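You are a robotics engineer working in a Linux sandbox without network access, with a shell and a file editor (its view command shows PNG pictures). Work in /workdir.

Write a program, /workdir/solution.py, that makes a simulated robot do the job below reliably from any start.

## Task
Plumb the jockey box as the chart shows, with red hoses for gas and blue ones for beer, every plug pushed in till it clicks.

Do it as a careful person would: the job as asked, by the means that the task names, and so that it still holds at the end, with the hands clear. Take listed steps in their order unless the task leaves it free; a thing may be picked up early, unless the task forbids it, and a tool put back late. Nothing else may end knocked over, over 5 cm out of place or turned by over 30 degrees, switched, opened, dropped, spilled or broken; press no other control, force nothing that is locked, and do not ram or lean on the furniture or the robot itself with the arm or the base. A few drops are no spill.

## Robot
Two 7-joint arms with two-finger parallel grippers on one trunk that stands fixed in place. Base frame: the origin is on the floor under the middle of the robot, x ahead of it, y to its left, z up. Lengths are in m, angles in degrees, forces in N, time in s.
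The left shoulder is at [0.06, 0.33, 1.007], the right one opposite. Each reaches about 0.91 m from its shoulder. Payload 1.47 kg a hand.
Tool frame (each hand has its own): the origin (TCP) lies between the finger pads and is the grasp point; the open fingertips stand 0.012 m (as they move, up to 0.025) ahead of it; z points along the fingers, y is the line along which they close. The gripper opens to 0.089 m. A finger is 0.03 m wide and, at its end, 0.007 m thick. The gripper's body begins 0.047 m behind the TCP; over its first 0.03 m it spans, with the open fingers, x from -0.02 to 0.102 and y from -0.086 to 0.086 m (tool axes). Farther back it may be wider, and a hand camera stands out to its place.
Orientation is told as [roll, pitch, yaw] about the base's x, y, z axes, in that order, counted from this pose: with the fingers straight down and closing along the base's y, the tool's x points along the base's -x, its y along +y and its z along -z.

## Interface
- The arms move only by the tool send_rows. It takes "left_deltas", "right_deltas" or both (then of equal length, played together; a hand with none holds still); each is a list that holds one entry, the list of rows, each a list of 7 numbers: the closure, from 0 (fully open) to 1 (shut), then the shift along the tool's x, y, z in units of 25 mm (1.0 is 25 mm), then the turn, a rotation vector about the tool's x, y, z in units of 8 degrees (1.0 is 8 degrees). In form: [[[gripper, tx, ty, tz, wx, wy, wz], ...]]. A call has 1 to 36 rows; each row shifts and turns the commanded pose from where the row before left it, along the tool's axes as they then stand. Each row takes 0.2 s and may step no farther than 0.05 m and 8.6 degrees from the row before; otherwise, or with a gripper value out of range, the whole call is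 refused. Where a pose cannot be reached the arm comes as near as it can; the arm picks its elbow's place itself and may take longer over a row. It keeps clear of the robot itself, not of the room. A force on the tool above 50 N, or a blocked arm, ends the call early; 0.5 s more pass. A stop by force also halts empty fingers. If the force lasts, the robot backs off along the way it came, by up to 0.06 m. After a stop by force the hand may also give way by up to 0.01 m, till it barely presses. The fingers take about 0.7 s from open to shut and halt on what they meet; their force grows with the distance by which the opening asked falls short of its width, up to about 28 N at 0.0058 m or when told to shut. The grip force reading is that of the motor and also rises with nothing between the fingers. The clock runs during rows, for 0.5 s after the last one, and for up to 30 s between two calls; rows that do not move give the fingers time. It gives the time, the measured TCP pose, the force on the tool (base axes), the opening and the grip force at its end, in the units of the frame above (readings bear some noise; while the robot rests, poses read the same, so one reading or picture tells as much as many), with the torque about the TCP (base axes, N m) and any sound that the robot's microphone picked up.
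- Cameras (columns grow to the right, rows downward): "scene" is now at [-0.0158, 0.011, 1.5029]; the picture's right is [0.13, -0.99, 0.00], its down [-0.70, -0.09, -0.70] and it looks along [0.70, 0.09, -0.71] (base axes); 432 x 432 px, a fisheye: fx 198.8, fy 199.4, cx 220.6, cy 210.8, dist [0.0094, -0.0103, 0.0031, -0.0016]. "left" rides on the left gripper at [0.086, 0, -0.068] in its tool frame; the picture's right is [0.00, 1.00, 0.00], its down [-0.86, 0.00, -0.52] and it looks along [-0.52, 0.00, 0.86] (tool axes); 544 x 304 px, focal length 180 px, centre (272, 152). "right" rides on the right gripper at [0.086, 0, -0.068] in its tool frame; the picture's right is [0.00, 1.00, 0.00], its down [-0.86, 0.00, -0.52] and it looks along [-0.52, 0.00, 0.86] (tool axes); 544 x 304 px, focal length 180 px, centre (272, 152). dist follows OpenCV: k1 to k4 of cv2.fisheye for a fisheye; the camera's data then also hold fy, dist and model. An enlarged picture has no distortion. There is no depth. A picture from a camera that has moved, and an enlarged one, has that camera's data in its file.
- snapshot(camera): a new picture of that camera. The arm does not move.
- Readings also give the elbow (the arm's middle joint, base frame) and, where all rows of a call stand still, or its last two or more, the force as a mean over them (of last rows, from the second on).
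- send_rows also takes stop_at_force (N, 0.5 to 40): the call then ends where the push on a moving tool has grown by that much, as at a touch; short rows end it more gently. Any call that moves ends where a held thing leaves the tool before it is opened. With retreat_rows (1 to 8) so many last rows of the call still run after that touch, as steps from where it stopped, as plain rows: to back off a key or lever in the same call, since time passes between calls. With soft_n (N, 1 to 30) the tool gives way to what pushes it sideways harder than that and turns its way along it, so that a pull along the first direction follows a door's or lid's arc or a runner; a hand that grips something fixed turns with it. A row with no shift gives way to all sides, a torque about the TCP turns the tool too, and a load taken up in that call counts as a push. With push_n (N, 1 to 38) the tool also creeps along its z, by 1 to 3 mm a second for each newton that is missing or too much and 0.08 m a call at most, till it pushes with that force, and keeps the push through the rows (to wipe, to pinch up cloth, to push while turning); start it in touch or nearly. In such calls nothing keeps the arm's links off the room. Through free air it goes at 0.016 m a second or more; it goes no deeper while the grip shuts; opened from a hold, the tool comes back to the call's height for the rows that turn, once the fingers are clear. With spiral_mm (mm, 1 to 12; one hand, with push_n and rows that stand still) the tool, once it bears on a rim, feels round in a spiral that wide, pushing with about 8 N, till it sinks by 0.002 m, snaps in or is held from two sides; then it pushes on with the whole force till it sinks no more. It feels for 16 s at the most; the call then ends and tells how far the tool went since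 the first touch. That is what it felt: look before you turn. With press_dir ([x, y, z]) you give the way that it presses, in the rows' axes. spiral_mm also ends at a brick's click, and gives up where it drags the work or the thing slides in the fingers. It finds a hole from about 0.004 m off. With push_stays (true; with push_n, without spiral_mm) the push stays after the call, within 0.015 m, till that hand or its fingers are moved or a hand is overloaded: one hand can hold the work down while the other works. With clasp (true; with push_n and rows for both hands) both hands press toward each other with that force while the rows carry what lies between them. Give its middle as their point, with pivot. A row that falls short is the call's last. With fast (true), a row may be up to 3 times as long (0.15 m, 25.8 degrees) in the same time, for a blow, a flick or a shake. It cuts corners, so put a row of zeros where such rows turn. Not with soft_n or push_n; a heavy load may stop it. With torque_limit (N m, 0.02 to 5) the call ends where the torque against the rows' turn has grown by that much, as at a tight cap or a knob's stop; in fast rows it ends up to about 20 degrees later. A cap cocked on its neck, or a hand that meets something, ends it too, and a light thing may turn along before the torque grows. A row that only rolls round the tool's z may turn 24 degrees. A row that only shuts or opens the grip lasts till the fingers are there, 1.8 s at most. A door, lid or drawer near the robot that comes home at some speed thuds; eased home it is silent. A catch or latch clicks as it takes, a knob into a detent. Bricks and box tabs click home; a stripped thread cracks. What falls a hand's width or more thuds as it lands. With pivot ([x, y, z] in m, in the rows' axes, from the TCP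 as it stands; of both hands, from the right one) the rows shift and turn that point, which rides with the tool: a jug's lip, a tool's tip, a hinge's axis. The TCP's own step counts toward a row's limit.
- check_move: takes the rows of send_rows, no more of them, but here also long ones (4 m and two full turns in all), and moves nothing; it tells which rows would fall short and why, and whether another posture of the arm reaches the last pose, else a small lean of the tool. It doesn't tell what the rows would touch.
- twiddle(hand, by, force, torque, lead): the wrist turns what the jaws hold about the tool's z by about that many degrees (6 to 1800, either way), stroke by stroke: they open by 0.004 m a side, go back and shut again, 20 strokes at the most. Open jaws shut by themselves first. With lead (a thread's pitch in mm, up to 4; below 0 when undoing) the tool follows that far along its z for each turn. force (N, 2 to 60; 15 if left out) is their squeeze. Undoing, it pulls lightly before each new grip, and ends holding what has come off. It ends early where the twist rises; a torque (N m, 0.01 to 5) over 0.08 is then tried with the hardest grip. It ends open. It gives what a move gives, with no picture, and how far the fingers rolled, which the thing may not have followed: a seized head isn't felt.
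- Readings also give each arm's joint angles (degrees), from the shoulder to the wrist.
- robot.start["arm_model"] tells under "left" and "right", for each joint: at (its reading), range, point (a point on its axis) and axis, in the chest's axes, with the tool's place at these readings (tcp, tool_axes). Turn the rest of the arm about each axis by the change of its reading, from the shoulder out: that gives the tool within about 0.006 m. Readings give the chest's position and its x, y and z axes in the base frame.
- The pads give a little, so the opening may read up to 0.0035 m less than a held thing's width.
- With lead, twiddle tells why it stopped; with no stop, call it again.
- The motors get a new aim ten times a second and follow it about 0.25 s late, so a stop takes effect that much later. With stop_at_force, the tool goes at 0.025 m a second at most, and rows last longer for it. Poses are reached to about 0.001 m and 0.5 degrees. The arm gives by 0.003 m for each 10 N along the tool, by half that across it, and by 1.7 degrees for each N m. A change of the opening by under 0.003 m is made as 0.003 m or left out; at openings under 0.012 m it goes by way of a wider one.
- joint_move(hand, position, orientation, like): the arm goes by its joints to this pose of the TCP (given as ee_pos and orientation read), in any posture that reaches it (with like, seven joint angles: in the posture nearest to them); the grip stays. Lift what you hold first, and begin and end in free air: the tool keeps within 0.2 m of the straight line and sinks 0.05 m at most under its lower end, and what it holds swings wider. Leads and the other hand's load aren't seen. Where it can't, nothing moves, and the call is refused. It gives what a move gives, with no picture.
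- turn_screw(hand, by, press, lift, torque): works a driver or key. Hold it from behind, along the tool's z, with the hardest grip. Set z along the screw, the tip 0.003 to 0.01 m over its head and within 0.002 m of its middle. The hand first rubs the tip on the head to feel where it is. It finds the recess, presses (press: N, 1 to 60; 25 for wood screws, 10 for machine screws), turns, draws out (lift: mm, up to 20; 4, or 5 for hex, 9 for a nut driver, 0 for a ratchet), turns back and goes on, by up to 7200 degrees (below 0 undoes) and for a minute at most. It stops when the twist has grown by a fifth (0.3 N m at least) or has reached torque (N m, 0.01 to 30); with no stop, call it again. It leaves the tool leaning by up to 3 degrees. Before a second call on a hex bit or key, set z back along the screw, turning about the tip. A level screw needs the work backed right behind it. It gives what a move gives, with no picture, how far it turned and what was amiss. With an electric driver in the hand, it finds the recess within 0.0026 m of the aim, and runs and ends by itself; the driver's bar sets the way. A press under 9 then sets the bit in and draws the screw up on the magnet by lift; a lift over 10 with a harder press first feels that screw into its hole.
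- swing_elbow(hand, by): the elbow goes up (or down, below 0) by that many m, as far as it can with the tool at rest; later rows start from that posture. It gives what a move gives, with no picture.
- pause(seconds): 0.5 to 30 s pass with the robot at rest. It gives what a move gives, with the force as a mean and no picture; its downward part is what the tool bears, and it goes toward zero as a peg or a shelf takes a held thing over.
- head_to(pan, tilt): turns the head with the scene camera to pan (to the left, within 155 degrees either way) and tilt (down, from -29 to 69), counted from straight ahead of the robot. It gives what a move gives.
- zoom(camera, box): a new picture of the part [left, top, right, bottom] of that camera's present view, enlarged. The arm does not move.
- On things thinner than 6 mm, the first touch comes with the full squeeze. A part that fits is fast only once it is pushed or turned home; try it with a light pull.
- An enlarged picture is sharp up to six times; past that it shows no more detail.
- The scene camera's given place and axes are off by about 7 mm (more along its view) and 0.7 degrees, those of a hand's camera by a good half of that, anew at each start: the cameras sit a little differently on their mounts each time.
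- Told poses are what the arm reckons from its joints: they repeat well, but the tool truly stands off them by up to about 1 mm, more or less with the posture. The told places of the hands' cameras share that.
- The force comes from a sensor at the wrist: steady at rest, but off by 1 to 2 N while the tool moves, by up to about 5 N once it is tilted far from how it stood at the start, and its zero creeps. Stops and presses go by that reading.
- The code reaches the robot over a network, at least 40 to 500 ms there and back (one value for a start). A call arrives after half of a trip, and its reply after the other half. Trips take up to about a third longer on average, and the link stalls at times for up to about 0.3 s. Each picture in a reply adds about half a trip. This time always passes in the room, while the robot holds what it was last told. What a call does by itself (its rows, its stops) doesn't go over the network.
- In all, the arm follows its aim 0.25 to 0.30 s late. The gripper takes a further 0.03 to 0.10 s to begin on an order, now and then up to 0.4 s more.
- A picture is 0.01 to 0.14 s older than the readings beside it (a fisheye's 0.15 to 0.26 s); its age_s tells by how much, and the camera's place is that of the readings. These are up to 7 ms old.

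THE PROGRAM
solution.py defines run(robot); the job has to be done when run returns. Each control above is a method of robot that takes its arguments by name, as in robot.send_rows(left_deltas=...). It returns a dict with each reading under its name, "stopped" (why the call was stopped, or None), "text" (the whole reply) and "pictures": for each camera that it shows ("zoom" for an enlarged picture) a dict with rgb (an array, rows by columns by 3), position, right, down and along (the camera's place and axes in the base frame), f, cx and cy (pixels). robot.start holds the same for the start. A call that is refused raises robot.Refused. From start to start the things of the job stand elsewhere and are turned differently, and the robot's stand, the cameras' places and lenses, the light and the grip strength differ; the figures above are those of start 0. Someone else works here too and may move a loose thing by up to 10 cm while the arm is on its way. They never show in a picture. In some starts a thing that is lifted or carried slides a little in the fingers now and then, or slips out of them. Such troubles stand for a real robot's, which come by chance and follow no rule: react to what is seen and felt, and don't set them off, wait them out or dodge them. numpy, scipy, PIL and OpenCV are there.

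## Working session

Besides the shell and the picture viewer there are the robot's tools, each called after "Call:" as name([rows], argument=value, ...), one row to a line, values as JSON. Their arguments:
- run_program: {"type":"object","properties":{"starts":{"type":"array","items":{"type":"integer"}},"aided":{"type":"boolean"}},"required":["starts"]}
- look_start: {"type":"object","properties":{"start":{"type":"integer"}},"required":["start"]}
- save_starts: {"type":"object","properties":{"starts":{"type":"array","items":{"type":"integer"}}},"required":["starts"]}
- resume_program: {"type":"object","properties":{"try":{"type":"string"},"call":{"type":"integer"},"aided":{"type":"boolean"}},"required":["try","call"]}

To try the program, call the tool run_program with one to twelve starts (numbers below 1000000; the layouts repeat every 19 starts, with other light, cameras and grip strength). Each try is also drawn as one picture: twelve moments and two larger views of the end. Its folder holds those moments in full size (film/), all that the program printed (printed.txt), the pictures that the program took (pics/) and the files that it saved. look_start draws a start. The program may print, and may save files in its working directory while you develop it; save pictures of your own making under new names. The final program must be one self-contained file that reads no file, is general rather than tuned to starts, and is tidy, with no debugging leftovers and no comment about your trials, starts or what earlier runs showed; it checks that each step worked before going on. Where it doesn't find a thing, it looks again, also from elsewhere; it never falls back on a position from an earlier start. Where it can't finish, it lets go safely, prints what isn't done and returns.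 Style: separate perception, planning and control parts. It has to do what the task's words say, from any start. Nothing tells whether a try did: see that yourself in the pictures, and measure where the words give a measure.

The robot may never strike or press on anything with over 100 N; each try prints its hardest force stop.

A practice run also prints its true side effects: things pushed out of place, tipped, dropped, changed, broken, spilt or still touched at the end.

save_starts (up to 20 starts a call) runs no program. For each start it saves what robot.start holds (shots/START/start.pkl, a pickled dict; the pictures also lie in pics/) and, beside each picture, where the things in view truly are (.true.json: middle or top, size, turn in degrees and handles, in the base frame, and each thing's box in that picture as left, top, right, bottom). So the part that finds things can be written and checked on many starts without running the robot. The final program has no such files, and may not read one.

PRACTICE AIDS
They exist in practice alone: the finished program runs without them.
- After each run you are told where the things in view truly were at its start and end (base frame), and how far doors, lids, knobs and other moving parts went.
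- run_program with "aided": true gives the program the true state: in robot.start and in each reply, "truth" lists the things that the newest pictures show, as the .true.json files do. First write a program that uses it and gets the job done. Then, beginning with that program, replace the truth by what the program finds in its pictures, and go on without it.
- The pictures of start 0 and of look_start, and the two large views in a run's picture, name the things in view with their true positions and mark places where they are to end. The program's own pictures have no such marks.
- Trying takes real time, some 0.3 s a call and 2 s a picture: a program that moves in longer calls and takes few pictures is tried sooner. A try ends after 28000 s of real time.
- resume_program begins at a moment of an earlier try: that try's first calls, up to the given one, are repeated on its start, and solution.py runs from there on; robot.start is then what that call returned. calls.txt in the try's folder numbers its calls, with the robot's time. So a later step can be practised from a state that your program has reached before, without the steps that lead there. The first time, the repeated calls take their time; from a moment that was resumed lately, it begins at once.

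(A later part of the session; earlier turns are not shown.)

View /workdir/v/a.png

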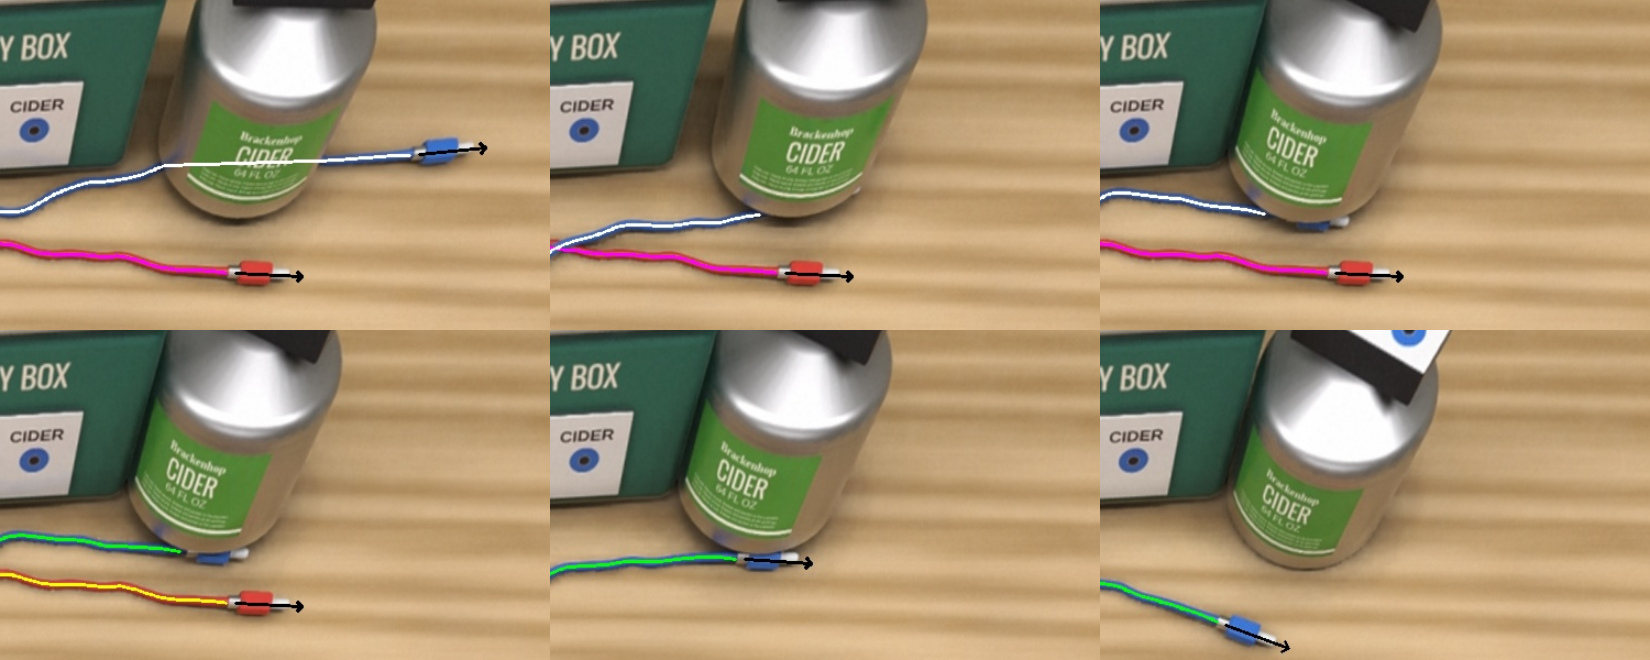

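```bash
cd /workdir; wc -l src/*.py; ls; sed -n 1,330p src/5_plans.py
```

```text
    94 src/0_head.py
   399 src/1_perception.py
   316 src/2_hoses.py
    81 src/3_bench.py
   211 src/4_model.py
   727 src/5_plans.py
   199 src/6_control.py
   407 src/7_job.py
  2434 total
arches.pkl
armdev.py
br.py
common.py
dev.py
devtail.py
ds.py
e1.py
e2.py
e3.py
e4.py
e5.py
e6.py
e7.py
e8.py
e9.py
ed.py
exp.py
exp1.py
heldset.pkl
lib0.py
mk.py
mont.py
pics
pv.py
rd.py
runs
scm.py
seg.py
sg.py
shots
sm.py
sol.py
solution.py
src
src_v1
src_v2
src_v3
src_v4
src_v5
src_v6
src_v7
src_v8
st.py
start0
svm.py
t1.py
t10.py
t11.py
t12.py
t13.py
t14.py
t15.py
t16.py
t17.py
t18.py
t19.py
t2.py
t20.py
t21.py
t22.py
t23.py
t24.py
t25.py
t26.py
t3.py
t30.py
t31.py
t32.py
t33.py
t34.py
t35.py
t4.py
t5.py
t6.py
t7.py
t8.py
t9.py
v
viz.py
x1.py
x2.py
x3.py
x4.py


# ---- Taking hold ---------------------------------------------------------------------

CRUISE_HEIGHT = 0.32
HOVER_HEIGHT = 0.05
CARRY_HEIGHT = 0.24
SWING_HEIGHT = 0.24
LOOK_GAP = 0.04
# How far a held plug may be from the socket of its other end, and how far apart the tips of a stretched hose lie.
TAUT, STRETCHED = 0.57, 0.752
# How much of a hose, from the tip of its plug on, stands straight out of a socket.
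STUB = 0.17
# A hose that is held farther than this behind its plug does not follow where the fingers point.
LONG_LEAD = 0.16
PLUG_OPENINGS = (0.032, 0.027, 0.023)
HOSE_OPENINGS = (0.026, 0.018)
# How a hand may stand over what it takes: (turn from the way that the plug points, lean, roll).
FOR_SOCKET = {kind: [(0, lean, roll) for lean in leans for roll in (0, -0.16, 0.16)] for kind, leans in LEANS.items()}
FOR_PLUG_SHIFT = [(flip, 0.17 * (not roll), roll) for flip in (0, np.pi) for roll in (0, -0.16, 0.16, -0.3, 0.3, -0.42, 0.42)]
FOR_HOSE_SHIFT = [(flip, 0, roll) for flip in (0, np.pi) for roll in (0, -0.2, 0.2)]


@dataclass(eq=False)
class Grasp:
    """A way to take a plug, or (with no plug) to take its hose `behind` the plug."""
    hand: str
    colour: str
    pose: np.ndarray
    flip: float
    opening: float
    plug: Plug = None
    behind: float = 0.0
    cost: float = 0.0
    approach: list = None

    @property
    def rise(self):
        """How high the hand has to be for the plug to be off the table."""
        return 0.04 + 0.5 * min(self.behind, LONG_LEAD)

    def is_free_of(self, strands, bench):
        return overhang(self.pose[:3], self.pose[3], strands, bench) < BLOCKED

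    @property
    def hover(self):
        return moved(self.pose, HOVER_HEIGHT * rising(self.pose))

    @property
    def grip(self):
        return Grip.at(self.pose, fingertip_drop(self.pose, self.opening))


def can_face(yaw, hand):
    """Whether the hand's wrist may be able to take this yaw."""
    return -60 < SIDE[hand] * np.degrees(yaw) < 320


def can_reach(pose, hand):
    return can_face(pose[3], hand) and extension(pose, hand) < 0.63 and stretch(pose, hand) > 0.17


def aloft(pose, hand, bench):
    """The pose above this one from which the hand travels, drawn in where the arm is short."""
    shoulder = shoulder_of(hand)[:2]
    reach = np.clip(stretch(pose, hand), 0.26, 0.55)
    return pose_at(np.r_[shoulder + reach * unit(pose[:2] - shoulder), bench.table + CRUISE_HEIGHT], pose[3], -0.15)


def has_approach(grasp, survey, bench):
    """Find a way from the waiting place to just over a grasp; False if the hand has no room there.

    Where a finished hose is in the way, the hand comes down in front of it and moves in low.
    """
    if grasp.approach is None:
        top = aloft(grasp.pose, grasp.hand, bench)
        ways = ([moved(top, [-back, 0, 0]), moved(grasp.hover, [-front, 0, 0.04 * (front < 0.05)]), grasp.hover]
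                for back, front in ((0, 0), (0.05, 0.017), (0.1, 0.033), (0.08, 0.07), (0.12, 0.11)))
        ways = [way for way in ways if stretch(way[0], grasp.hand) > 0.15] or [[top, moved(grasp.hover, 0.04 * UP), grasp.hover]]
        grasp.approach = next((way for way in sorted(ways, key=lambda way: not keeps_off(way[:2], survey.strands))
                               if way_is_clear([park_pose(grasp.hand)] + way + [grasp.pose], bench, opening=grasp.opening)), [])
    return bool(grasp.approach)


def grasps_at(point, axis, openings, others, stances, hands, survey, bench, **what):
    """The ways for these hands to close their fingers round what lies at this point along this axis.

    The upper finger of a hand that is well rolled passes over a hose that lies beside a plug.
    """
    rooms, over_hoses = (finger_rooms(point, bearing(axis), things) for things in (others, others[others[:, 2] > bench.table + 0.007]))
    over_hoses = np.where(rooms > 0.009, over_hoses - BODY_RADIUS, rooms)
    for hand, (flip, lean, roll), turns in itertools.product(hands, stances, (-1, 0, 1)):
        pose = pose_at(point, bearing(axis) + flip + 2 * np.pi * turns, -lean, roll)
        room = np.where(np.array([1, -1]) * roll * np.cos(flip) > 0.25, over_hoses, rooms).min()
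        opening = next((opening for opening in openings[bool(roll):] if opening / 2 + 0.008 < room), None)
        misses = bench.missed(pose)
        if not opening or misses > 1 or not can_reach(pose, hand) or bench.inside(point) < 0.012:
            continue
        hindered = min(overhang(point, pose[3], survey.strands, bench), 2 * BLOCKED)
        if overhang(point, pose[3], low_ones(survey.strands, bench), bench) < BLOCKED and clearance(pose, bench, opening)[0] > 0.004:
            yield Grasp(hand, pose=pose, flip=flip, opening=opening, **what,
                        cost=8 * (openings[0] - opening) + 0.6 * abs(roll) + 0.5 * abs(lean - stances[0][1]) * (not roll) + hindered
                        + 0.1 * misses + max(stretch(point, hand) - 0.5, 0) + 0.03 * abs(SIDE[hand] * pose[3] - np.pi / 2))


def clutter_round(plug, survey):
    """All that lies on the table but the plug itself."""
    offset = survey.clutter - plug.face
    along, across = offset @ plug.axis, offset @ np.cross(UP, plug.axis)
    own = (np.abs(across) < 0.016) & (along > BODY_END - 0.012) & (along < 0.012)
    others = [other.at(run) for other in survey.plugs if other is not plug for run in np.arange(BODY_END, STEM_END, 0.003)]
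    paths = [hose.path for hose in survey.hoses if hose is not survey.hose_of(plug)]
    return np.vstack([survey.clutter[~own], np.reshape(others, (-1, 3))] + paths)


def clutter_beside(hose, survey):
    """All that lies on the table but this hose and its plugs."""
    own = hose.spots
    widths = np.where(np.arange(len(own)) < len(hose.path), 0.008, 0.016)
    distances, nearest = cKDTree(own[:, :2]).query(survey.clutter[:, :2])
    return np.vstack([survey.clutter[distances > widths[nearest]]] + [other.path for other in survey.hoses if other is not hose])


def plug_grasps(plug, stances, survey, bench, hands=HANDS):
    """The ways to take a plug straight from the table, the best first."""
    if not isinstance(plug, Plug):
        return []
    grasps = grasps_at(plug.at(HOLD_DISTANCE), plug.axis, PLUG_OPENINGS, clutter_round(plug, survey), stances, hands,
                       survey, bench, colour=plug.colour, plug=plug)
    return sorted(grasps, key=lambda grasp: grasp.cost)


def free_grasps(plug, stances, survey, bench, hands=HANDS):
    """The ways to take a plug that the hand can get to past the finished hoses, the best first."""
    return [grasp for grasp in plug_grasps(plug, stances, survey, bench, hands)
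            if grasp.is_free_of(survey.strands, bench) and has_approach(grasp, survey, bench)]


def hose_grasps(hose, end, survey, bench, hands):
    """The ways to take a hose near one end."""
    path, others = hose.path_from(end), clutter_beside(hose, survey)
    run = arc_lengths(path)
    for distance in np.arange(0.025, min(run[-1] - 0.02, HOSE_LENGTH / 2 - hose.hidden(end)), 0.015):
        ahead, point, back = (path[np.searchsorted(run, distance + shift)] for shift in (-0.015, 0, 0.015))
        behind = distance + hose.hidden(end) + HOLD_DISTANCE - FERRULE_END
        for grasp in grasps_at(point, heading(bearing(ahead - back)), HOSE_OPENINGS, others, FOR_HOSE_SHIFT, hands,
                               survey, bench, colour=hose.colour, behind=behind):
            grasp.cost += 0.25 + 4 * behind
            yield grasp


# ---- Carrying ------------------------------------------------------------------------

@dataclass(eq=False)
class Errand:
    """One hand's part of a plan: take hold, lift (in step with the other hand, if that has a
    part too), and carry to a socket or to a place on the table."""
    grasp: Grasp
    lift: list
    carry: list
    socket: Socket = None
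    tipping: "Tipping" = None

    @property
    def waypoints(self):
        end = [self.grasp.grip.pose_before(self.socket, self.carry[-1], -STEM_END - 0.008)] if self.socket else []
        return self.grasp.approach + [self.grasp.pose] + self.lift + self.carry + end


def lifted(grasp, rise, back):
    """The pose to which a hand rises from a grasp, drawing back along the hose and coming upright."""
    away = min(2 * rise, 0.1) * (rising(grasp.pose) - UP) - back * heading(grasp.pose[3] + grasp.flip)
    return pose_at(grasp.pose[:3] + rise * UP + away, *grasp.pose[3:5])


def has_room_at(socket, grip, like, hand, bench):
    way = [grip.pose_before(socket, like, gap) for gap in (LOOK_GAP, -STEM_END)]
    return extension(way[1], hand) < 0.615 and way_is_clear(way, bench)


def ways_to_panel(start, grip, hand, socket, bench):
    """Ways to a socket of the regulator or the box, the plainest first."""
    for roll in sorted(np.linspace(-0.9, 0.9, 13), key=abs):
        like = pose_at(socket.point, bearing(socket.fixture.back), 0, roll)
        if abs(like[3] - start[3]) < np.radians(280) and has_room_at(socket, grip, like, hand, bench):
            staged = moved(grip.pose_before(socket, like, LOOK_GAP + 0.025), 0.02 * UP)
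            for share, back in ((0.7, 0.02), (0.7, 0.07), (0.2, 0.07), (0.2, 0.14)):
                middle = moved(start + share * (staged - start), [-back, 0, 0.02])
                yield [middle, staged, grip.pose_before(socket, like, LOOK_GAP)]


def ways_to_keg(start, grip, hand, socket, bench):
    """Ways to a socket on a keg; the hand tips over while it points across, where the wrist turns freely."""
    for angle in (120, 105, 135, 90, 150, 160, 170, 75, 185):
        like = pose_at(socket.point, SIDE[hand] * np.radians(angle))
        if has_room_at(socket, grip, like, hand, bench):
            over = grip.pose_before(socket, like, LOOK_GAP)
            for back in (0.08, 0.15):
                middle = pose_at(over[:3] + [-back, 0, 0.03], SIDE[hand] * np.radians(min(angle, 120)), 0.75 * over[4])
                yield [middle, moved(over, [-0.02, 0, 0.03]), over]


def way_to(socket, start, grip, hand, bench, tether=None):
    """The best clear way to a socket that leaves slack in a hose tied at `tether`; None if there is none."""
    ways = (ways_to_keg if socket.on_keg else ways_to_panel)(start, grip, hand, socket, bench)
    if bench.misses:
        ways = sorted(ways, key=lambda way: bench.missed(way[-1]))
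    return next((way for way in ways if is_slack([start] + way, tether) and way_is_clear([start] + way, bench, loaded=True)), None)


def is_slack(way, tether):
    if tether is None:
        return True
    spans = [np.linalg.norm(pose[:3] - tether) for pose in way]
    return max(spans) <= max(spans[0], TAUT)


def tether_of(hose):
    return hose.anchor and hose.anchor.at(FERRULE_END)


def lifting_ways(hose, grasps, ends, survey, bench):
    """Ways on which both hands raise a hose, round the front of any that arch over it, and come to these poses."""
    firsts = [lifted(grasp, 0.05, 0.015) for grasp in grasps]
    middle = np.mean(firsts, 0)[:3]

    def stage(span, front, height):
        share = min(span / np.linalg.norm(firsts[0][:3] - firsts[1][:3]), 1)
        points = [middle + share * (first[:3] - middle) for first in firsts]
        return [pose_at([max(min(point[0], front), 0.22), point[1], bench.table + height], *first[3:5])
                for point, first in zip(points, firsts)]

    routes = [[stage(0.56, max(first[0] for first in firsts) - back, CARRY_HEIGHT)] for back in (0.0, 0.04, 0.08)]
    front = survey.strands[:, 0].min(initial=np.inf) - 0.05
    if front < hose.path[:, 0].max():
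        routes.insert(0, [stage(0.63, front, 0.15), stage(0.58, front, CARRY_HEIGHT + 0.08)])
    for route in routes:
        ways = [list(way) for way in zip(firsts, *route, ends)]
        if all(way_is_clear([grasp.pose] + way, bench, loaded=True) and keeps_off([grasp.pose] + way, survey.strands)
               for grasp, way in zip(grasps, ways)):
            yield ways


def grasp_pairs(hose, hands, stances, survey, bench):
    """The ways for these hands to take both plugs of a hose, each from its own stances, the best first."""
    if not all(isinstance(end, Plug) for end in hose.ends) or abs(hose.path[0, 1] - hose.path[-1, 1]) < 0.2:
        return []
    plugs = sorted(hose.ends, key=lambda plug: SIDE[hands[1]] * plug.face[1])
    choices = [free_grasps(plug, some, survey, bench, [hand]) for plug, some, hand in zip(plugs, stances, hands)]
    return sorted(itertools.product(*choices), key=lambda pair: pair[0].cost + pair[1].cost)


def liftings(hose, hands, kinds, waiting, survey, bench):
    """Grasps on both plugs, fit for sockets of these kinds, and ways to lift the hose till the second hand is about at `waiting`."""
    for grasps in grasp_pairs(hose, hands, [FOR_SOCKET[kind] for kind in kinds], survey, bench):
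        places = ([pose_at(np.r_[waiting - [back, SIDE[hands[1]] * apart], bench.table + CARRY_HEIGHT + 0.3 * back],
                           SIDE[grasp.hand] * np.pi / 2, grasp.pose[4]) for grasp, apart in zip(grasps, (0.5, 0))]
                  for back in (0, 0.06, 0.12))
        ways = (lifts for ends in places for lifts in lifting_ways(hose, grasps, ends, survey, bench))
        yield from ((grasps, lifts) for lifts in itertools.islice(ways, 2))


def hands_for(panel, bench):
    """The hand away from the keg that belongs to this socket, and the one on its side."""
    return HANDS[::-1] if bench.keg_socket(panel).point[1] > panel.point[1] else HANDS


def holding_up(start, others_way, panel, keg, hand, survey, bench):
    """Where a hand keeps a hose from sweeping the table while the other hand takes its end this way to a panel; None if nowhere."""
    for aside, height, back in itertools.product((0.45, 0.38, 0.3), (0.33, 0.27), (0.19, 0.25, 0.31)):
        pose = np.r_[keg.point[0] - back, panel.point[1] + SIDE[hand] * aside, bench.table + height, start[3:]]
        if (can_reach(pose, hand) and max(np.linalg.norm((other - pose)[:3]) for other in others_way) < TAUT + 0.02
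                and way_is_clear([start, pose], bench, loaded=True) and keeps_off([start, pose], survey.strands)):
            return pose
    return None


def two_handed_plans(hose, panel, survey, bench):
    """Plans that take a hose by both its plugs and connect it, first at the panel, then at the keg."""
    keg, hands = bench.keg_socket(panel), hands_for(panel, bench)
    waiting = np.array([keg.point[0] - 0.19, panel.point[1] + SIDE[hands[1]] * min(abs(keg.point[1] - panel.point[1]) + 0.1, 0.42)])
    for (first, second), lifts in liftings(hose, hands, (panel.fixture.kind, "keg"), waiting, survey, bench):
        to_panel = way_to(panel, lifts[0][-1], first.grip, first.hand, bench)
        held_up = holding_up(lifts[1][-1], to_panel, panel, keg, second.hand, survey, bench) if to_panel else None
        to_keg = held_up is not None and way_to(keg, held_up, second.grip, second.hand, bench, panel.at(FERRULE_END))
        if to_keg:
            yield [Errand(first, lifts[0] + to_panel[:1], to_panel[1:], panel), Errand(second, lifts[1] + [held_up], to_keg, keg)]


def relay_plans(hose, panel, survey, bench):
    """Plans for a panel that only the hand on the keg's side reaches: the other lays its plug down for that hand."""
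    waiting = panel.point[:2] - [0.2, 0]
    for (far, near), lifts in liftings(hose, hands_for(panel, bench), ("keg", panel.fixture.kind), waiting, survey, bench):
        carry = way_to(panel, lifts[1][-1], near.grip, near.hand, bench, lifts[0][-1][:3])
        asides = (way for way in ways_aside(far, lifts[0][-1], panel, survey, bench) if stretch(way[-1], near.hand) < 0.68)
        for aside in itertools.islice(asides, 2 if carry else 0):
            yield [Errand(near, lifts[1], carry, panel), Errand(far, lifts[0], aside)]


def one_handed_plans(hose, end, socket, survey, bench):
    """Plans that take one plug and push it into this socket."""
    for grasp in free_grasps(end, FOR_SOCKET[socket.fixture.kind], survey, bench):
        lift = lifted(grasp, 0.12 if socket.on_keg else 0.06, 0.025)
        way = way_to(socket, lift, grasp.grip, grasp.hand, bench, tether_of(hose))
        if way and way_is_clear([grasp.pose, lift], bench) and keeps_off([grasp.pose, lift, way[0]], survey.strands):
            yield [Errand(grasp, [lift], way, socket)]


# ---- Looking ahead -------------------------------------------------------------------
# Here a hose is a line of points from one plug's tip to the other's. Lines come in stacks, so
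# that many ways in which a hose might lie are weighed at once.

def plugs_on(lines):
    """Where the plug at the start of each of these lines is held, and the way that it points."""
    outward = unit((lines[:, 0] - lines[:, 5]) * [1, 1, 0])
    return lines[:, 0] - (STEM_END - HOLD_DISTANCE) * outward, np.arctan2(outward[:, 1], outward[:, 0])


def taking_costs(lines, hand, bench):
    """How hard it is for this hand to take the plug at the start of each line, other hoses aside.

    At about BLOCKED it has to be shifted first, and at twice that it can only be drawn away by its hose.
    """
    points, yaws = plugs_on(lines)
    reach, inside = stretch(points, hand), bench.inside(points)
    poses = np.column_stack(np.broadcast_arrays(*points.T[:2], bench.table + BODY_RADIUS, yaws, -LEANS["box"][0], 0))
    return (3 * np.maximum(reach - 0.55, 0) + 3 * np.maximum(0.24 - reach, 0) + 2 * np.maximum(0.07 - inside, 0)
            + 2 * BLOCKED * (ramp(clearance(poses, bench, PLUG_OPENINGS[0]), 0.02, -0.035) + ramp(inside, 0.03, 0.0)))
```

```bash
cd /workdir; sed -n 330,730p src/5_plans.py
```

```text
def gaps(lines, others):
    """How far, seen from above, each point of a line is from the other line."""
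    first, second = (some[..., 0] + 1j * some[..., 1] for some in (lines, others))
    return np.abs(first[:, :, None] - second[:, None]).min(2)


def crowding(lines, others):
    """How much another hose, and more so its plugs, is in the way of the fingers at the start of each line."""
    room = np.minimum(gaps(lines[:, 2:6], others), gaps(lines[:, 2:6], others[:, np.r_[1:5, -5:-1]]) - 0.006).min(1)
    return 1.7 * BLOCKED * ramp(room, 0.036, 0.0)


def burden(uppers, lowers):
    """How much of a hose would come up with one that it lies on."""
    runs = np.linspace(0, STRETCHED, LINE_POINTS)
    return BLOCKED * np.max((gaps(uppers, lowers) < 0.008) * (1 + ramp(np.minimum(runs, runs[::-1]), 0, 0.27)), axis=1)


def peril(lines, bench):
    """How near each of these lines is to sliding over the table's edge."""
    return 4 * BLOCKED * ramp(bench.inside(lines[:, 6:-6:3]).min(1), 0.035, -0.02)


def contact(lines, hose, survey):
    """The share of each of these lines that lies on or right beside the other loose hoses."""
    others = np.vstack([NOTHING] + [other.spots for other in survey.hoses if other is not hose])
    return np.mean(cKDTree(others[:, :2]).query(lines[:, ::2, :2])[0] < 0.014, axis=1)


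def highest(values):
    return functools.reduce(np.maximum, values, np.zeros((1, 1)))


def span_of(panel, bench):
    return np.linalg.norm(bench.keg_socket(panel).point - panel.point)


class Outlook:
    """How hard it will be to connect the loose hoses, in each order in which that can be done.

    A finished hose arches over the table and the hoses that are still on it. The arches that are there or come
    next count the most, as there is time to get out from under the others.
    """
    ARCH_WEIGHTS = (1.5, 1.5, 0.7, 0.5)

    def __init__(self, survey, bench, shifted=None, lays=None):
        """With `lays`, it is for each of the ways in which the `shifted` hose may come to lie."""
        self.bench, self.hoses = bench, [hose for hose in survey.hoses if not hose.anchor]
        self.panels = [socket for socket in bench.sockets if not socket.on_keg and not socket.filled]
        lines = {hose: lays.lines if hose is shifted else hose.line(hose.ends[0])[None] for hose in self.hoses}
        ends = {hose: sorted([line, line[:, ::-1]], key=lambda end: -end[:, 0, 1].mean()) for hose, line in lines.items()}
        arches = {None: survey.strands, **{panel: expected_course(panel, bench) for panel in self.panels}}
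        self.taking = {hose: sum(taking_costs(end, hand, bench) for end, hand in zip(ends[hose], HANDS)) for hose in self.hoses}
        self.perils = {hose: peril(line, bench) for hose, line in lines.items()}
        self.crowded, self.burdened, self.hindered = {}, {}, {}
        for hose, other in itertools.permutations(self.hoses, 2):
            is_under = other in hose.under
            if shifted in (hose, other) and (lays.high or not (is_under or hose in other.under)):
                is_under = other is shifted
            self.crowded[hose, other] = np.array([crowding(end, lines[other]) for end in ends[hose]])
            self.burdened[hose, other] = burden(lines[other], lines[hose]) if is_under else 0
        self.buried = {hose: sum(self.burdened[hose, other] for other in self.hoses if other is not hose) > 0 for hose in self.hoses}
        for hose, (panel, strands) in itertools.product(self.hoses, arches.items()):
            depth = np.maximum(lines[hose][..., 0].mean(1) - strands[:, 0].min(initial=np.inf), 0)
            self.hindered[hose, panel] = np.array([hindrance(*plugs_on(end), strands, bench) for end in ends[hose]] + [1.2 * depth])

    def access(self, hose, later, built):
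        """How hard it is to get at both plugs of a hose, with these still on the table and those connections built."""
        return (self.taking[hose] * (1.5 if built else 1) + highest(self.crowded[hose, other] for other in later).sum(0)
                + highest(weight * self.hindered[hose, arch] for arch, weight in zip((None,) + built, self.ARCH_WEIGHTS)).sum(0))

    def difficulty(self, hose, panel, later, built):
        """Of each colour the long connection should come first, as the short one bows out over more of the table."""
        longer = any(other.colour == panel.colour and other not in built and span_of(other, self.bench) > span_of(panel, self.bench)
                     for other in self.panels)
        return (self.access(hose, later, built) * (1 + 0.5 * self.buried[hose]) + sum(self.burdened[hose, other] for other in later)
                + 2 * BLOCKED * longer + self.perils[hose] * (1 if built else 0.5))

    def beginnings(self):
        """For each hose and socket to begin with, the cost of the easiest order."""
        costs = {}
        for hoses, panels in itertools.product(itertools.permutations(self.hoses), itertools.permutations(self.panels, len(self.hoses))):
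            if hoses and all(hose.colour == panel.colour for hose, panel in zip(hoses, panels)):
                cost = sum(self.difficulty(hoses[i], panels[i], hoses[i + 1:], panels[:i]) for i in range(len(hoses)))
                costs[hoses[0], panels[0]] = np.minimum(cost, costs.get((hoses[0], panels[0]), np.inf))
        return costs

    def cost(self):
        return np.min(list(self.beginnings().values()) or [[0.0]], axis=0)


# ---- Moving a hose to a better place -------------------------------------------------

@dataclass
class Lays:
    """Ways in which a hose may lie once one end has been laid down anew: its lines from that end, and
    the roots from which it runs straight there.

    Held low, a hose is drawn along its own course. Held `high`, it stretches out, and its other plug comes
    straight toward the hand. Either way it has to be pulled; pushed back along itself, it bulges and springs.
    """
    high: bool
    lines: np.ndarray
    roots: np.ndarray
    costs: np.ndarray

    @classmethod
    def of(cls, line, high, anchored, survey, bench):
        tips = np.array(list(itertools.product(np.arange(0.2, 0.72, 0.015), np.arange(-0.68, 0.69, 0.02), [bench.table + BODY_RADIUS])))
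        length, travel = arc_lengths(line)[-1], np.linalg.norm(tips - line[0], axis=1)
        fixed = STUB * anchored
        reaches = np.minimum(0.33 + travel + (high or anchored), length - fixed)
        roots = points_along(line, reaches)
        spans = np.linalg.norm(tips - roots, axis=1)
        slack = (STRETCHED - fixed - 0.05 * anchored if high or anchored else np.linalg.norm(line[0] - roots, axis=1)) - spans
        runs = np.linspace(0, STRETCHED if high or anchored else length, LINE_POINTS)[:, None]
        lines = np.where((runs < spans)[..., None], tips + runs[..., None] * unit(roots - tips), points_along(line, reaches + runs - spans))
        good = (travel > 0.04) & (bench.inside(tips) > 0.03) & (slack > 0 if anchored else slack < 0.03)
        belly = np.sqrt(3 / 8 * spans * np.maximum(reaches - spans - 0.006, 0))
        costs = (0.07 * travel + (5 if anchored else 1) * np.maximum(slack - 0.01, 0)
                 + 2 * BLOCKED * (not anchored) * ramp(bench.inside((tips + roots) / 2) - belly, 0.03, -0.03))
        lays = cls(high, lines.swapaxes(0, 1), roots, costs).only(good)
        near_part = lays.lines[:, :50:3]
        lays.costs += ramp(distance_to_fixtures(near_part, bench).min(1), 0.03, 0)
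        return lays.only(cKDTree(survey.strands[:, :2]).query(near_part[..., :2])[0].min(1) > 0.02 * high - 0.001)

    @classmethod
    def lanes(cls, hose, survey, bench):
        """The straight lines across the table, in front of the finished hoses, in which both hands can lay a hose."""
        places = np.array(list(itertools.product(np.arange(0.2, 0.64, 0.012), np.arange(-0.27, 0.28, 0.03),
                                                 [bench.table + BODY_RADIUS], np.linspace(-0.2, 0.2, 9))))
        lines = places[:, None, :3] + STRETCHED * np.linspace(0.5, -0.5, LINE_POINTS)[:, None] * heading(np.pi / 2 + places[:, 3:])
        lines = lines[bench.inside(lines[:, [0, -1]]).min(1) > 0.04]
        lines = lines[np.minimum(distance_to_fixtures(lines[:, ::3], bench),
                                 cKDTree(survey.strands[:, :2]).query(lines[:, ::3, :2])[0] + 0.01).min(1) > 0.03]
        travel = np.linalg.norm(lines.mean(1) - hose.path.mean(0), axis=1)
        return cls(True, lines, lines[:, -1], 0.07 * travel + 0.8 * contact(lines, hose, survey))

    def only(self, rows):
        return Lays(self.high, self.lines[rows], self.roots[rows], self.costs[rows])

    def holds(self, grasp, start, bench):
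        """The poses of a hand with this grasp that lay the end down, and the effort to get there from `start`.

        The longer the end that dangles from the hand, the more room it needs from the table's edge.
        """
        plugs, yaws = plugs_on(self.lines)
        points, turns = plugs - grasp.behind * heading(yaws), wrap(yaws + grasp.flip - start[3])
        room = np.minimum(bench.inside(plugs), bench.inside(points))
        travel = np.linalg.norm((points - start[:3])[:, :2], axis=1)
        return (np.column_stack(np.broadcast_arrays(*points.T, start[3] + turns, grasp.pose[4], 0)),
                self.costs + 0.03 * np.abs(turns) + (not self.high) * (0.02 + 0.2 * travel + grasp.behind)
                + 2 * np.maximum(stretch(points, grasp.hand) - 0.58, 0) + 8 * np.maximum(0.04 + 0.5 * grasp.behind - room, 0))


def swing(grasp, lift, pose, root, bench):
    """Waypoints on which a hand raises a hose, swings it about `root` into line with a pose, and draws it there."""
    def raised(like, span):
        offset = (like[:3] - root) * [1, 1, 0]
        spot = root + (min(np.linalg.norm(offset), span) - 0.07) * unit(offset)
        return pose_at(np.r_[spot[:2], bench.table + max(SWING_HEIGHT, grasp.behind + 0.03)], like[3], pose[4])

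    return [raised(lift, np.inf), raised(pose, STRETCHED - STEM_END + HOLD_DISTANCE - grasp.behind), raised(pose, np.inf)]


def way_down(grasp, pose):
    """The last waypoints before a hand lays a hose down at this pose; they lay its dangling end out."""
    return [moved(pose, grasp.rise * UP + 0.3 * min(grasp.behind, LONG_LEAD) * heading(pose[3] + grasp.flip)), moved(pose, 0.012 * UP)]


def can_lay(grasp, way, tether, strands, bench):
    return (all(can_reach(pose, grasp.hand) for pose in way) and is_slack(way, tether)
            and way_is_clear(way, bench, loaded=True, opening=grasp.opening) and keeps_off(way, strands))


def free_end_costs(lines, hose, anchor, survey, bench):
    """How hard it is to take the free plug of a hose that is plugged in at `anchor`, for each of these lines."""
    others = (crowding(lines, other.line(other.ends[0])[None]) for other in survey.hoses if other is not hose)
    return (taking_costs(lines, hands_for(anchor, bench)[1], bench)
            + highest(others)[0] + hindrance(*plugs_on(lines), survey.strands, bench))


def ways_aside(grasp, start, anchor, survey, bench):
    """Ways to lay down a held plug whose hose has been plugged in at `anchor`, the best first."""
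    lays = Lays.of(np.array([start[:3], anchor.at(STEM_END - STUB), anchor.at(STEM_END)]), False, True, survey, bench)
    poses, efforts = lays.holds(grasp, start, bench)
    costs = efforts + free_end_costs(lays.lines, survey.hose_of(grasp.plug), anchor, survey, bench)
    ways = (way_down(grasp, pose) for pose in poses[np.argsort(costs)[:200]])
    return itertools.islice((way for way in ways if can_lay(grasp, [start] + way, anchor.at(FERRULE_END), survey.strands, bench)), 10)


@dataclass
class Shift:
    """A way to lay a hose down anew with one hand: how hard the job is after it, what it takes, and how far it moves each end."""
    hose: Hose
    grasp: Grasp
    pose: np.ndarray
    root: np.ndarray
    after: float
    effort: float
    moves: dict

    def plans(self, strands, survey, bench):
        """Its plan, if the hand has room for it and keeps off these parts of the finished hoses."""
        grasp = self.grasp
        lift = lifted(grasp, grasp.rise, 0.005 + 0.1 * grasp.behind)
        way = ([] if self.root is None else swing(grasp, lift, self.pose, self.root, bench)) + way_down(grasp, self.pose)
        if (grasp.is_free_of(strands, bench) and has_approach(grasp, survey, bench) and way_is_clear([grasp.pose, lift], bench)
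                and keeps_off([grasp.pose, lift], strands) and can_lay(grasp, [lift] + way, tether_of(self.hose), strands, bench)):
            yield [Errand(grasp, [lift], way)]


def upset_by(hose):
    """The risk in raising this hose: those that lie on it may be wound round it or thrown off the table."""
    return sum(BLOCKED + 2 * burden(other.line(other.ends[0])[None], hose.line(hose.ends[0])[None])[0] for other in hose.under)


def shifts_by(hose, end, survey, bench, hands=HANDS, least=0.0):
    """The best shifts of a hose by this end that move its other end by `least` or more."""
    grasps = plug_grasps(end, FOR_PLUG_SHIFT, survey, bench, hands) + list(hose_grasps(hose, end, survey, bench, hands))
    grasps, line = sorted(grasps, key=lambda grasp: grasp.cost)[:24], hose.line(end)
    can_rise = not hose.anchor and cKDTree(survey.strands[:, :2]).query(line[:, :2])[0].min() > 0.02
    for high in {False, bool(can_rise)}:
        lays = Lays.of(line, high, bool(hose.anchor), survey, bench)
        lays = lays.only(np.linalg.norm(lays.lines[:, -1] - line[-1], axis=1) >= least)
        if not grasps or not len(lays.lines):
            continue
        after = (free_end_costs(lays.lines, hose, hose.anchor, survey, bench) if hose.anchor
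                 else Outlook(survey, bench, hose, lays).cost())
        for grasp in grasps:
            poses, efforts = lays.holds(grasp, grasp.pose, bench)
            order = np.argsort(after + efforts)
            if grasp.behind > LONG_LEAD and not high:
                order = order[(poses[order, :3] - grasp.pose[:3]) @ heading(grasp.pose[3] + grasp.flip) < 0.1]
            for i in order[[rank for rank in (0, 3, 10, 30, 80) if rank < len(order)]]:
                moves = dict(zip((end, hose.other(end)), np.linalg.norm((lays.lines[i] - line)[[0, -1], :2], axis=1)))
                yield Shift(hose, grasp, poses[i], lays.roots[i] if high else None, after[i],
                            0.1 + high * upset_by(hose) + efforts[i] + 0.4 * grasp.cost, moves)


def lane_plans(hose, pairs, line, survey, bench):
    """Plans in which both hands take a hose by its plugs and lay it along this line."""
    def pose_of(grasp, height, pull=0.0):
        (point,), (yaw,) = plugs_on(line[None, ::int(SIDE[grasp.hand])])
        return pose_at(point + height * UP + pull * heading(yaw), grasp.pose[3] + wrap(yaw + grasp.flip - grasp.pose[3]), grasp.pose[4])

    for grasps in pairs[:6]:
        downs = [[pose_of(grasp, 0.14, -0.008), pose_of(grasp, 0.06, -0.001), pose_of(grasp, 0.012, 0.001)] for grasp in grasps]
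        if all(can_lay(grasp, down, None, survey.strands, bench) for grasp, down in zip(grasps, downs)):
            for lifts in itertools.islice(lifting_ways(hose, grasps, [down[0] for down in downs], survey, bench), 1):
                yield [Errand(grasp, lift + down[1:], down[-1:]) for grasp, lift, down in zip(grasps, lifts, downs)]


# ---- A hose under a keg --------------------------------------------------------------

@dataclass
class Tipping:
    """How a hand takes a keg by the block on its top, and the arc from upright on which it tips it back."""
    hand: str
    keg: Fixture
    approach: list
    arc: list
    back: list
    upright: np.ndarray

    @property
    def waypoints(self):
        return self.approach + self.back + self.arc[:1]


def tipping_of(keg, rim_distance, bench):
    """Tip a keg till a plug can pass under it, so far from the point of the rim that it stands on."""
    hand, lean = HANDS[int(keg.middle[1] < 0)], bench.lean_of(keg)
    hinge = np.cross(UP, keg.back)
    pivot = keg.middle + turn(lean * hinge) @ (KEG_RADIUS * keg.back - KINDS["keg"][2] * UP)
    grip = (KEG_BLOCK_OFFSET - KEG_RADIUS) * keg.back + (KINDS["keg"][2] - 0.01) * UP

    def holding(angle):
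        return pose_at(pivot + turn(angle * hinge) @ grip, bearing(keg.back) + SIDE[hand] * np.pi / 2, 0.6, SIDE[hand] * angle)

    angles = np.linspace(0, np.arcsin(min(0.026 / rim_distance, 0.35)), 8)
    over = moved(holding(lean), 0.06 * UP)
    return Tipping(hand, keg, [aloft(over, hand, bench), over, holding(lean)], [holding(angle) for angle in angles],
                   [holding(angle) for angle in angles if angle > lean], pivot + (keg.points - pivot) @ turn(lean * hinge))


def keg_on(hose, bench):
    """The keg that stands on a hose or pinches it with its rim, if any."""
    return next((keg for keg in bench.kegs if np.linalg.norm((hose.path - keg.middle)[:, :2], axis=1).min()
                 < KEG_RADIUS + 0.003 + 0.002 * min(bench.snags, 2)), None)


def unpinning_plans(hose, keg, survey, bench):
    """Plans in which one hand tips a keg and the other draws the hose out from under it."""
    stuck = min(hose.ends, key=lambda end: np.linalg.norm(hose.path_from(end)[0] - keg.middle))
    line = hose.line(stuck)
    away = np.linalg.norm((line - keg.middle)[:, :2], axis=1)
    tipping = tipping_of(keg, KEG_RADIUS + (keg.middle - line[away.argmin()]) @ keg.back, bench)
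    shifts = shifts_by(hose, hose.other(stuck), survey, bench, set(HANDS) - {tipping.hand}, arc_lengths(line)[away < KEG_RADIUS + 0.02][-1])
    for shift in sorted(shifts, key=lambda shift: shift.after + shift.effort):
        yield from ([replace(errand, tipping=tipping)] for errand, in shift.plans(survey.strands, survey, bench))


# ---- What to do next -----------------------------------------------------------------

def hanging_ends(hose, bench):
    """The ends of a hose that stick out over the table's edge."""
    return [end for end in hose.ends if not isinstance(end, Socket) and bench.inside(hose.line(end)[2:8]).min() < 0]


def shifting_options(hose, now, survey, bench):
    """Costs, hands and plans of the shifts that make the job easier than it is `now`, or at least move a plug that cannot be taken.

    A hose that hangs over the table's edge is taken by that end. The gain is doubtful where the hose drags others
    along or is held far from its plug.
    """
    ends = [end for end in hose.ends if not isinstance(end, Socket)]
    stuck = [end for end in ends if not free_grasps(end, FOR_SOCKET["box"], survey, bench)]
    doubt = 0.1 + 0.2 * ramp(contact(hose.line(ends[0])[None], hose, survey)[0], 0, 0.3)
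    for shift in (shift for end in hanging_ends(hose, bench) or ends for shift in shifts_by(hose, end, survey, bench)):
        gain = now - shift.after
        if gain > 0.06 or any(shift.moves[some] > 0.06 for some in stuck or ends):
            cost = shift.after + shift.effort + (gain * (doubt + shift.grasp.behind) if gain > 0.06 else 0.5 if stuck else 1.2)
            yield cost, shift.grasp.hand, shift.plans(survey.strands, survey, bench)
            if shift.root is None and len(survey.strands):
                yield cost + 0.25, shift.grasp.hand, shift.plans(low_ones(survey.strands, bench), survey, bench)


def lane_options(hose, now, survey, bench):
    """The same for both hands, which lay the whole hose just where they mean to."""
    pairs = grasp_pairs(hose, HANDS, [FOR_PLUG_SHIFT] * 2, survey, bench)
    lays = pairs and Lays.lanes(hose, survey, bench)
    if lays and len(lays.lines):
        after = Outlook(survey, bench, hose, lays).cost()
        costs = after + lays.costs + 0.12 + upset_by(hose) + 0.2 * sum(grasp.cost for grasp in pairs[0])
        for i in np.argsort(costs)[:200:5]:
            if after[i] < now - 0.06:
                yield costs[i], "both", lane_plans(hose, pairs, lays.lines[i], survey, bench)


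def best_first(options):
    return (plan for _, some in sorted(options, key=lambda option: option[0]) for plan in itertools.islice(some, 10))


class Planner:
    """Offers plans, and grows wary of shifting hoses about in ways that have not made the job easier."""

    def __init__(self, bench):
        self.bench, self.done, self.easiest, self.flops = bench, 0, np.inf, []

    def take_stock(self, survey, last_plan):
        done, cost = sum(socket.filled for socket in self.bench.sockets), Outlook(survey, self.bench).cost()[0]
        if done > self.done:
            self.done, self.easiest, self.flops = done, np.inf, []
        if last_plan and cost > self.easiest - 0.06:
            self.flops.append((last_plan[0].grasp.colour, "both" if len(last_plan) > 1 else last_plan[0].grasp.hand))
        self.easiest = min(self.easiest, cost)

    def warily(self, hose, options):
        return [(cost + 0.12 * len(self.flops) + 0.12 * self.flops.count((hose.colour, hand)), plans) for cost, hand, plans in options]

    def urgent_plans(self, survey):
        """The plans for a hose that hangs over the table's edge, is plugged in at one end only or lies under a keg."""
        bench = self.bench
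        for hose in survey.hoses:
            if hanging_ends(hose, bench) and not hose.anchor and not keg_on(hose, bench):
                options = shifting_options(hose, Outlook(survey, bench).cost()[0], survey, bench)
                yield from itertools.islice(best_first(self.warily(hose, options)), 20)
        for hose in survey.hoses:
            if hose.anchor:
                end = hose.other(hose.anchor)
                yield from one_handed_plans(hose, end, bench.keg_socket(hose.anchor), survey, bench)
                now = free_end_costs(hose.line(end)[None], hose, hose.anchor, survey, bench)[0]
                yield from itertools.islice(best_first(self.warily(hose, shifting_options(hose, now, survey, bench))), 20)
            elif keg_on(hose, bench):
                yield from itertools.islice(unpinning_plans(hose, keg_on(hose, bench), survey, bench), 20)

    def usual_plans(self, survey):
        """The plans that leave the easiest job first; a hose for which a plan exists is easier to get at than it looks."""
        bench, outlook, options = self.bench, Outlook(survey, self.bench), []
        free = [hose for hose in survey.hoses if not hose.anchor and not keg_on(hose, bench)]
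        for (hose, panel), (cost,) in outlook.beginnings().items():
            if hose in free:
                cost += upset_by(hose) - 0.5 * outlook.access(hose, set(outlook.hoses) - {hose}, ())[0]
                options += [(cost, two_handed_plans(hose, panel, survey, bench)), (cost + 0.2, relay_plans(hose, panel, survey, bench))]
                options += [(cost + 1.8, one_handed_plans(hose, end, panel, survey, bench)) for end in hose.ends]
        for hose, kind in itertools.product(free, (lane_options, shifting_options)):
            options += self.warily(hose, kind(hose, outlook.cost()[0], survey, bench))
        return itertools.islice(best_first(options), 100)

    def plans(self, survey, last_plan=None):
        """Every plan worth trying, the best first; the last ones chance pushing a finished hose aside."""
        self.take_stock(survey, last_plan)
        note("   stock", round(Outlook(survey, self.bench).cost()[0], 2), round(self.easiest, 2), len(self.flops))  #DEV
        for seen in [survey] + [replace(survey, strands=NOTHING)] * bool(len(survey.strands)):
            yield from self.urgent_plans(seen)
            yield from self.usual_plans(seen)
```

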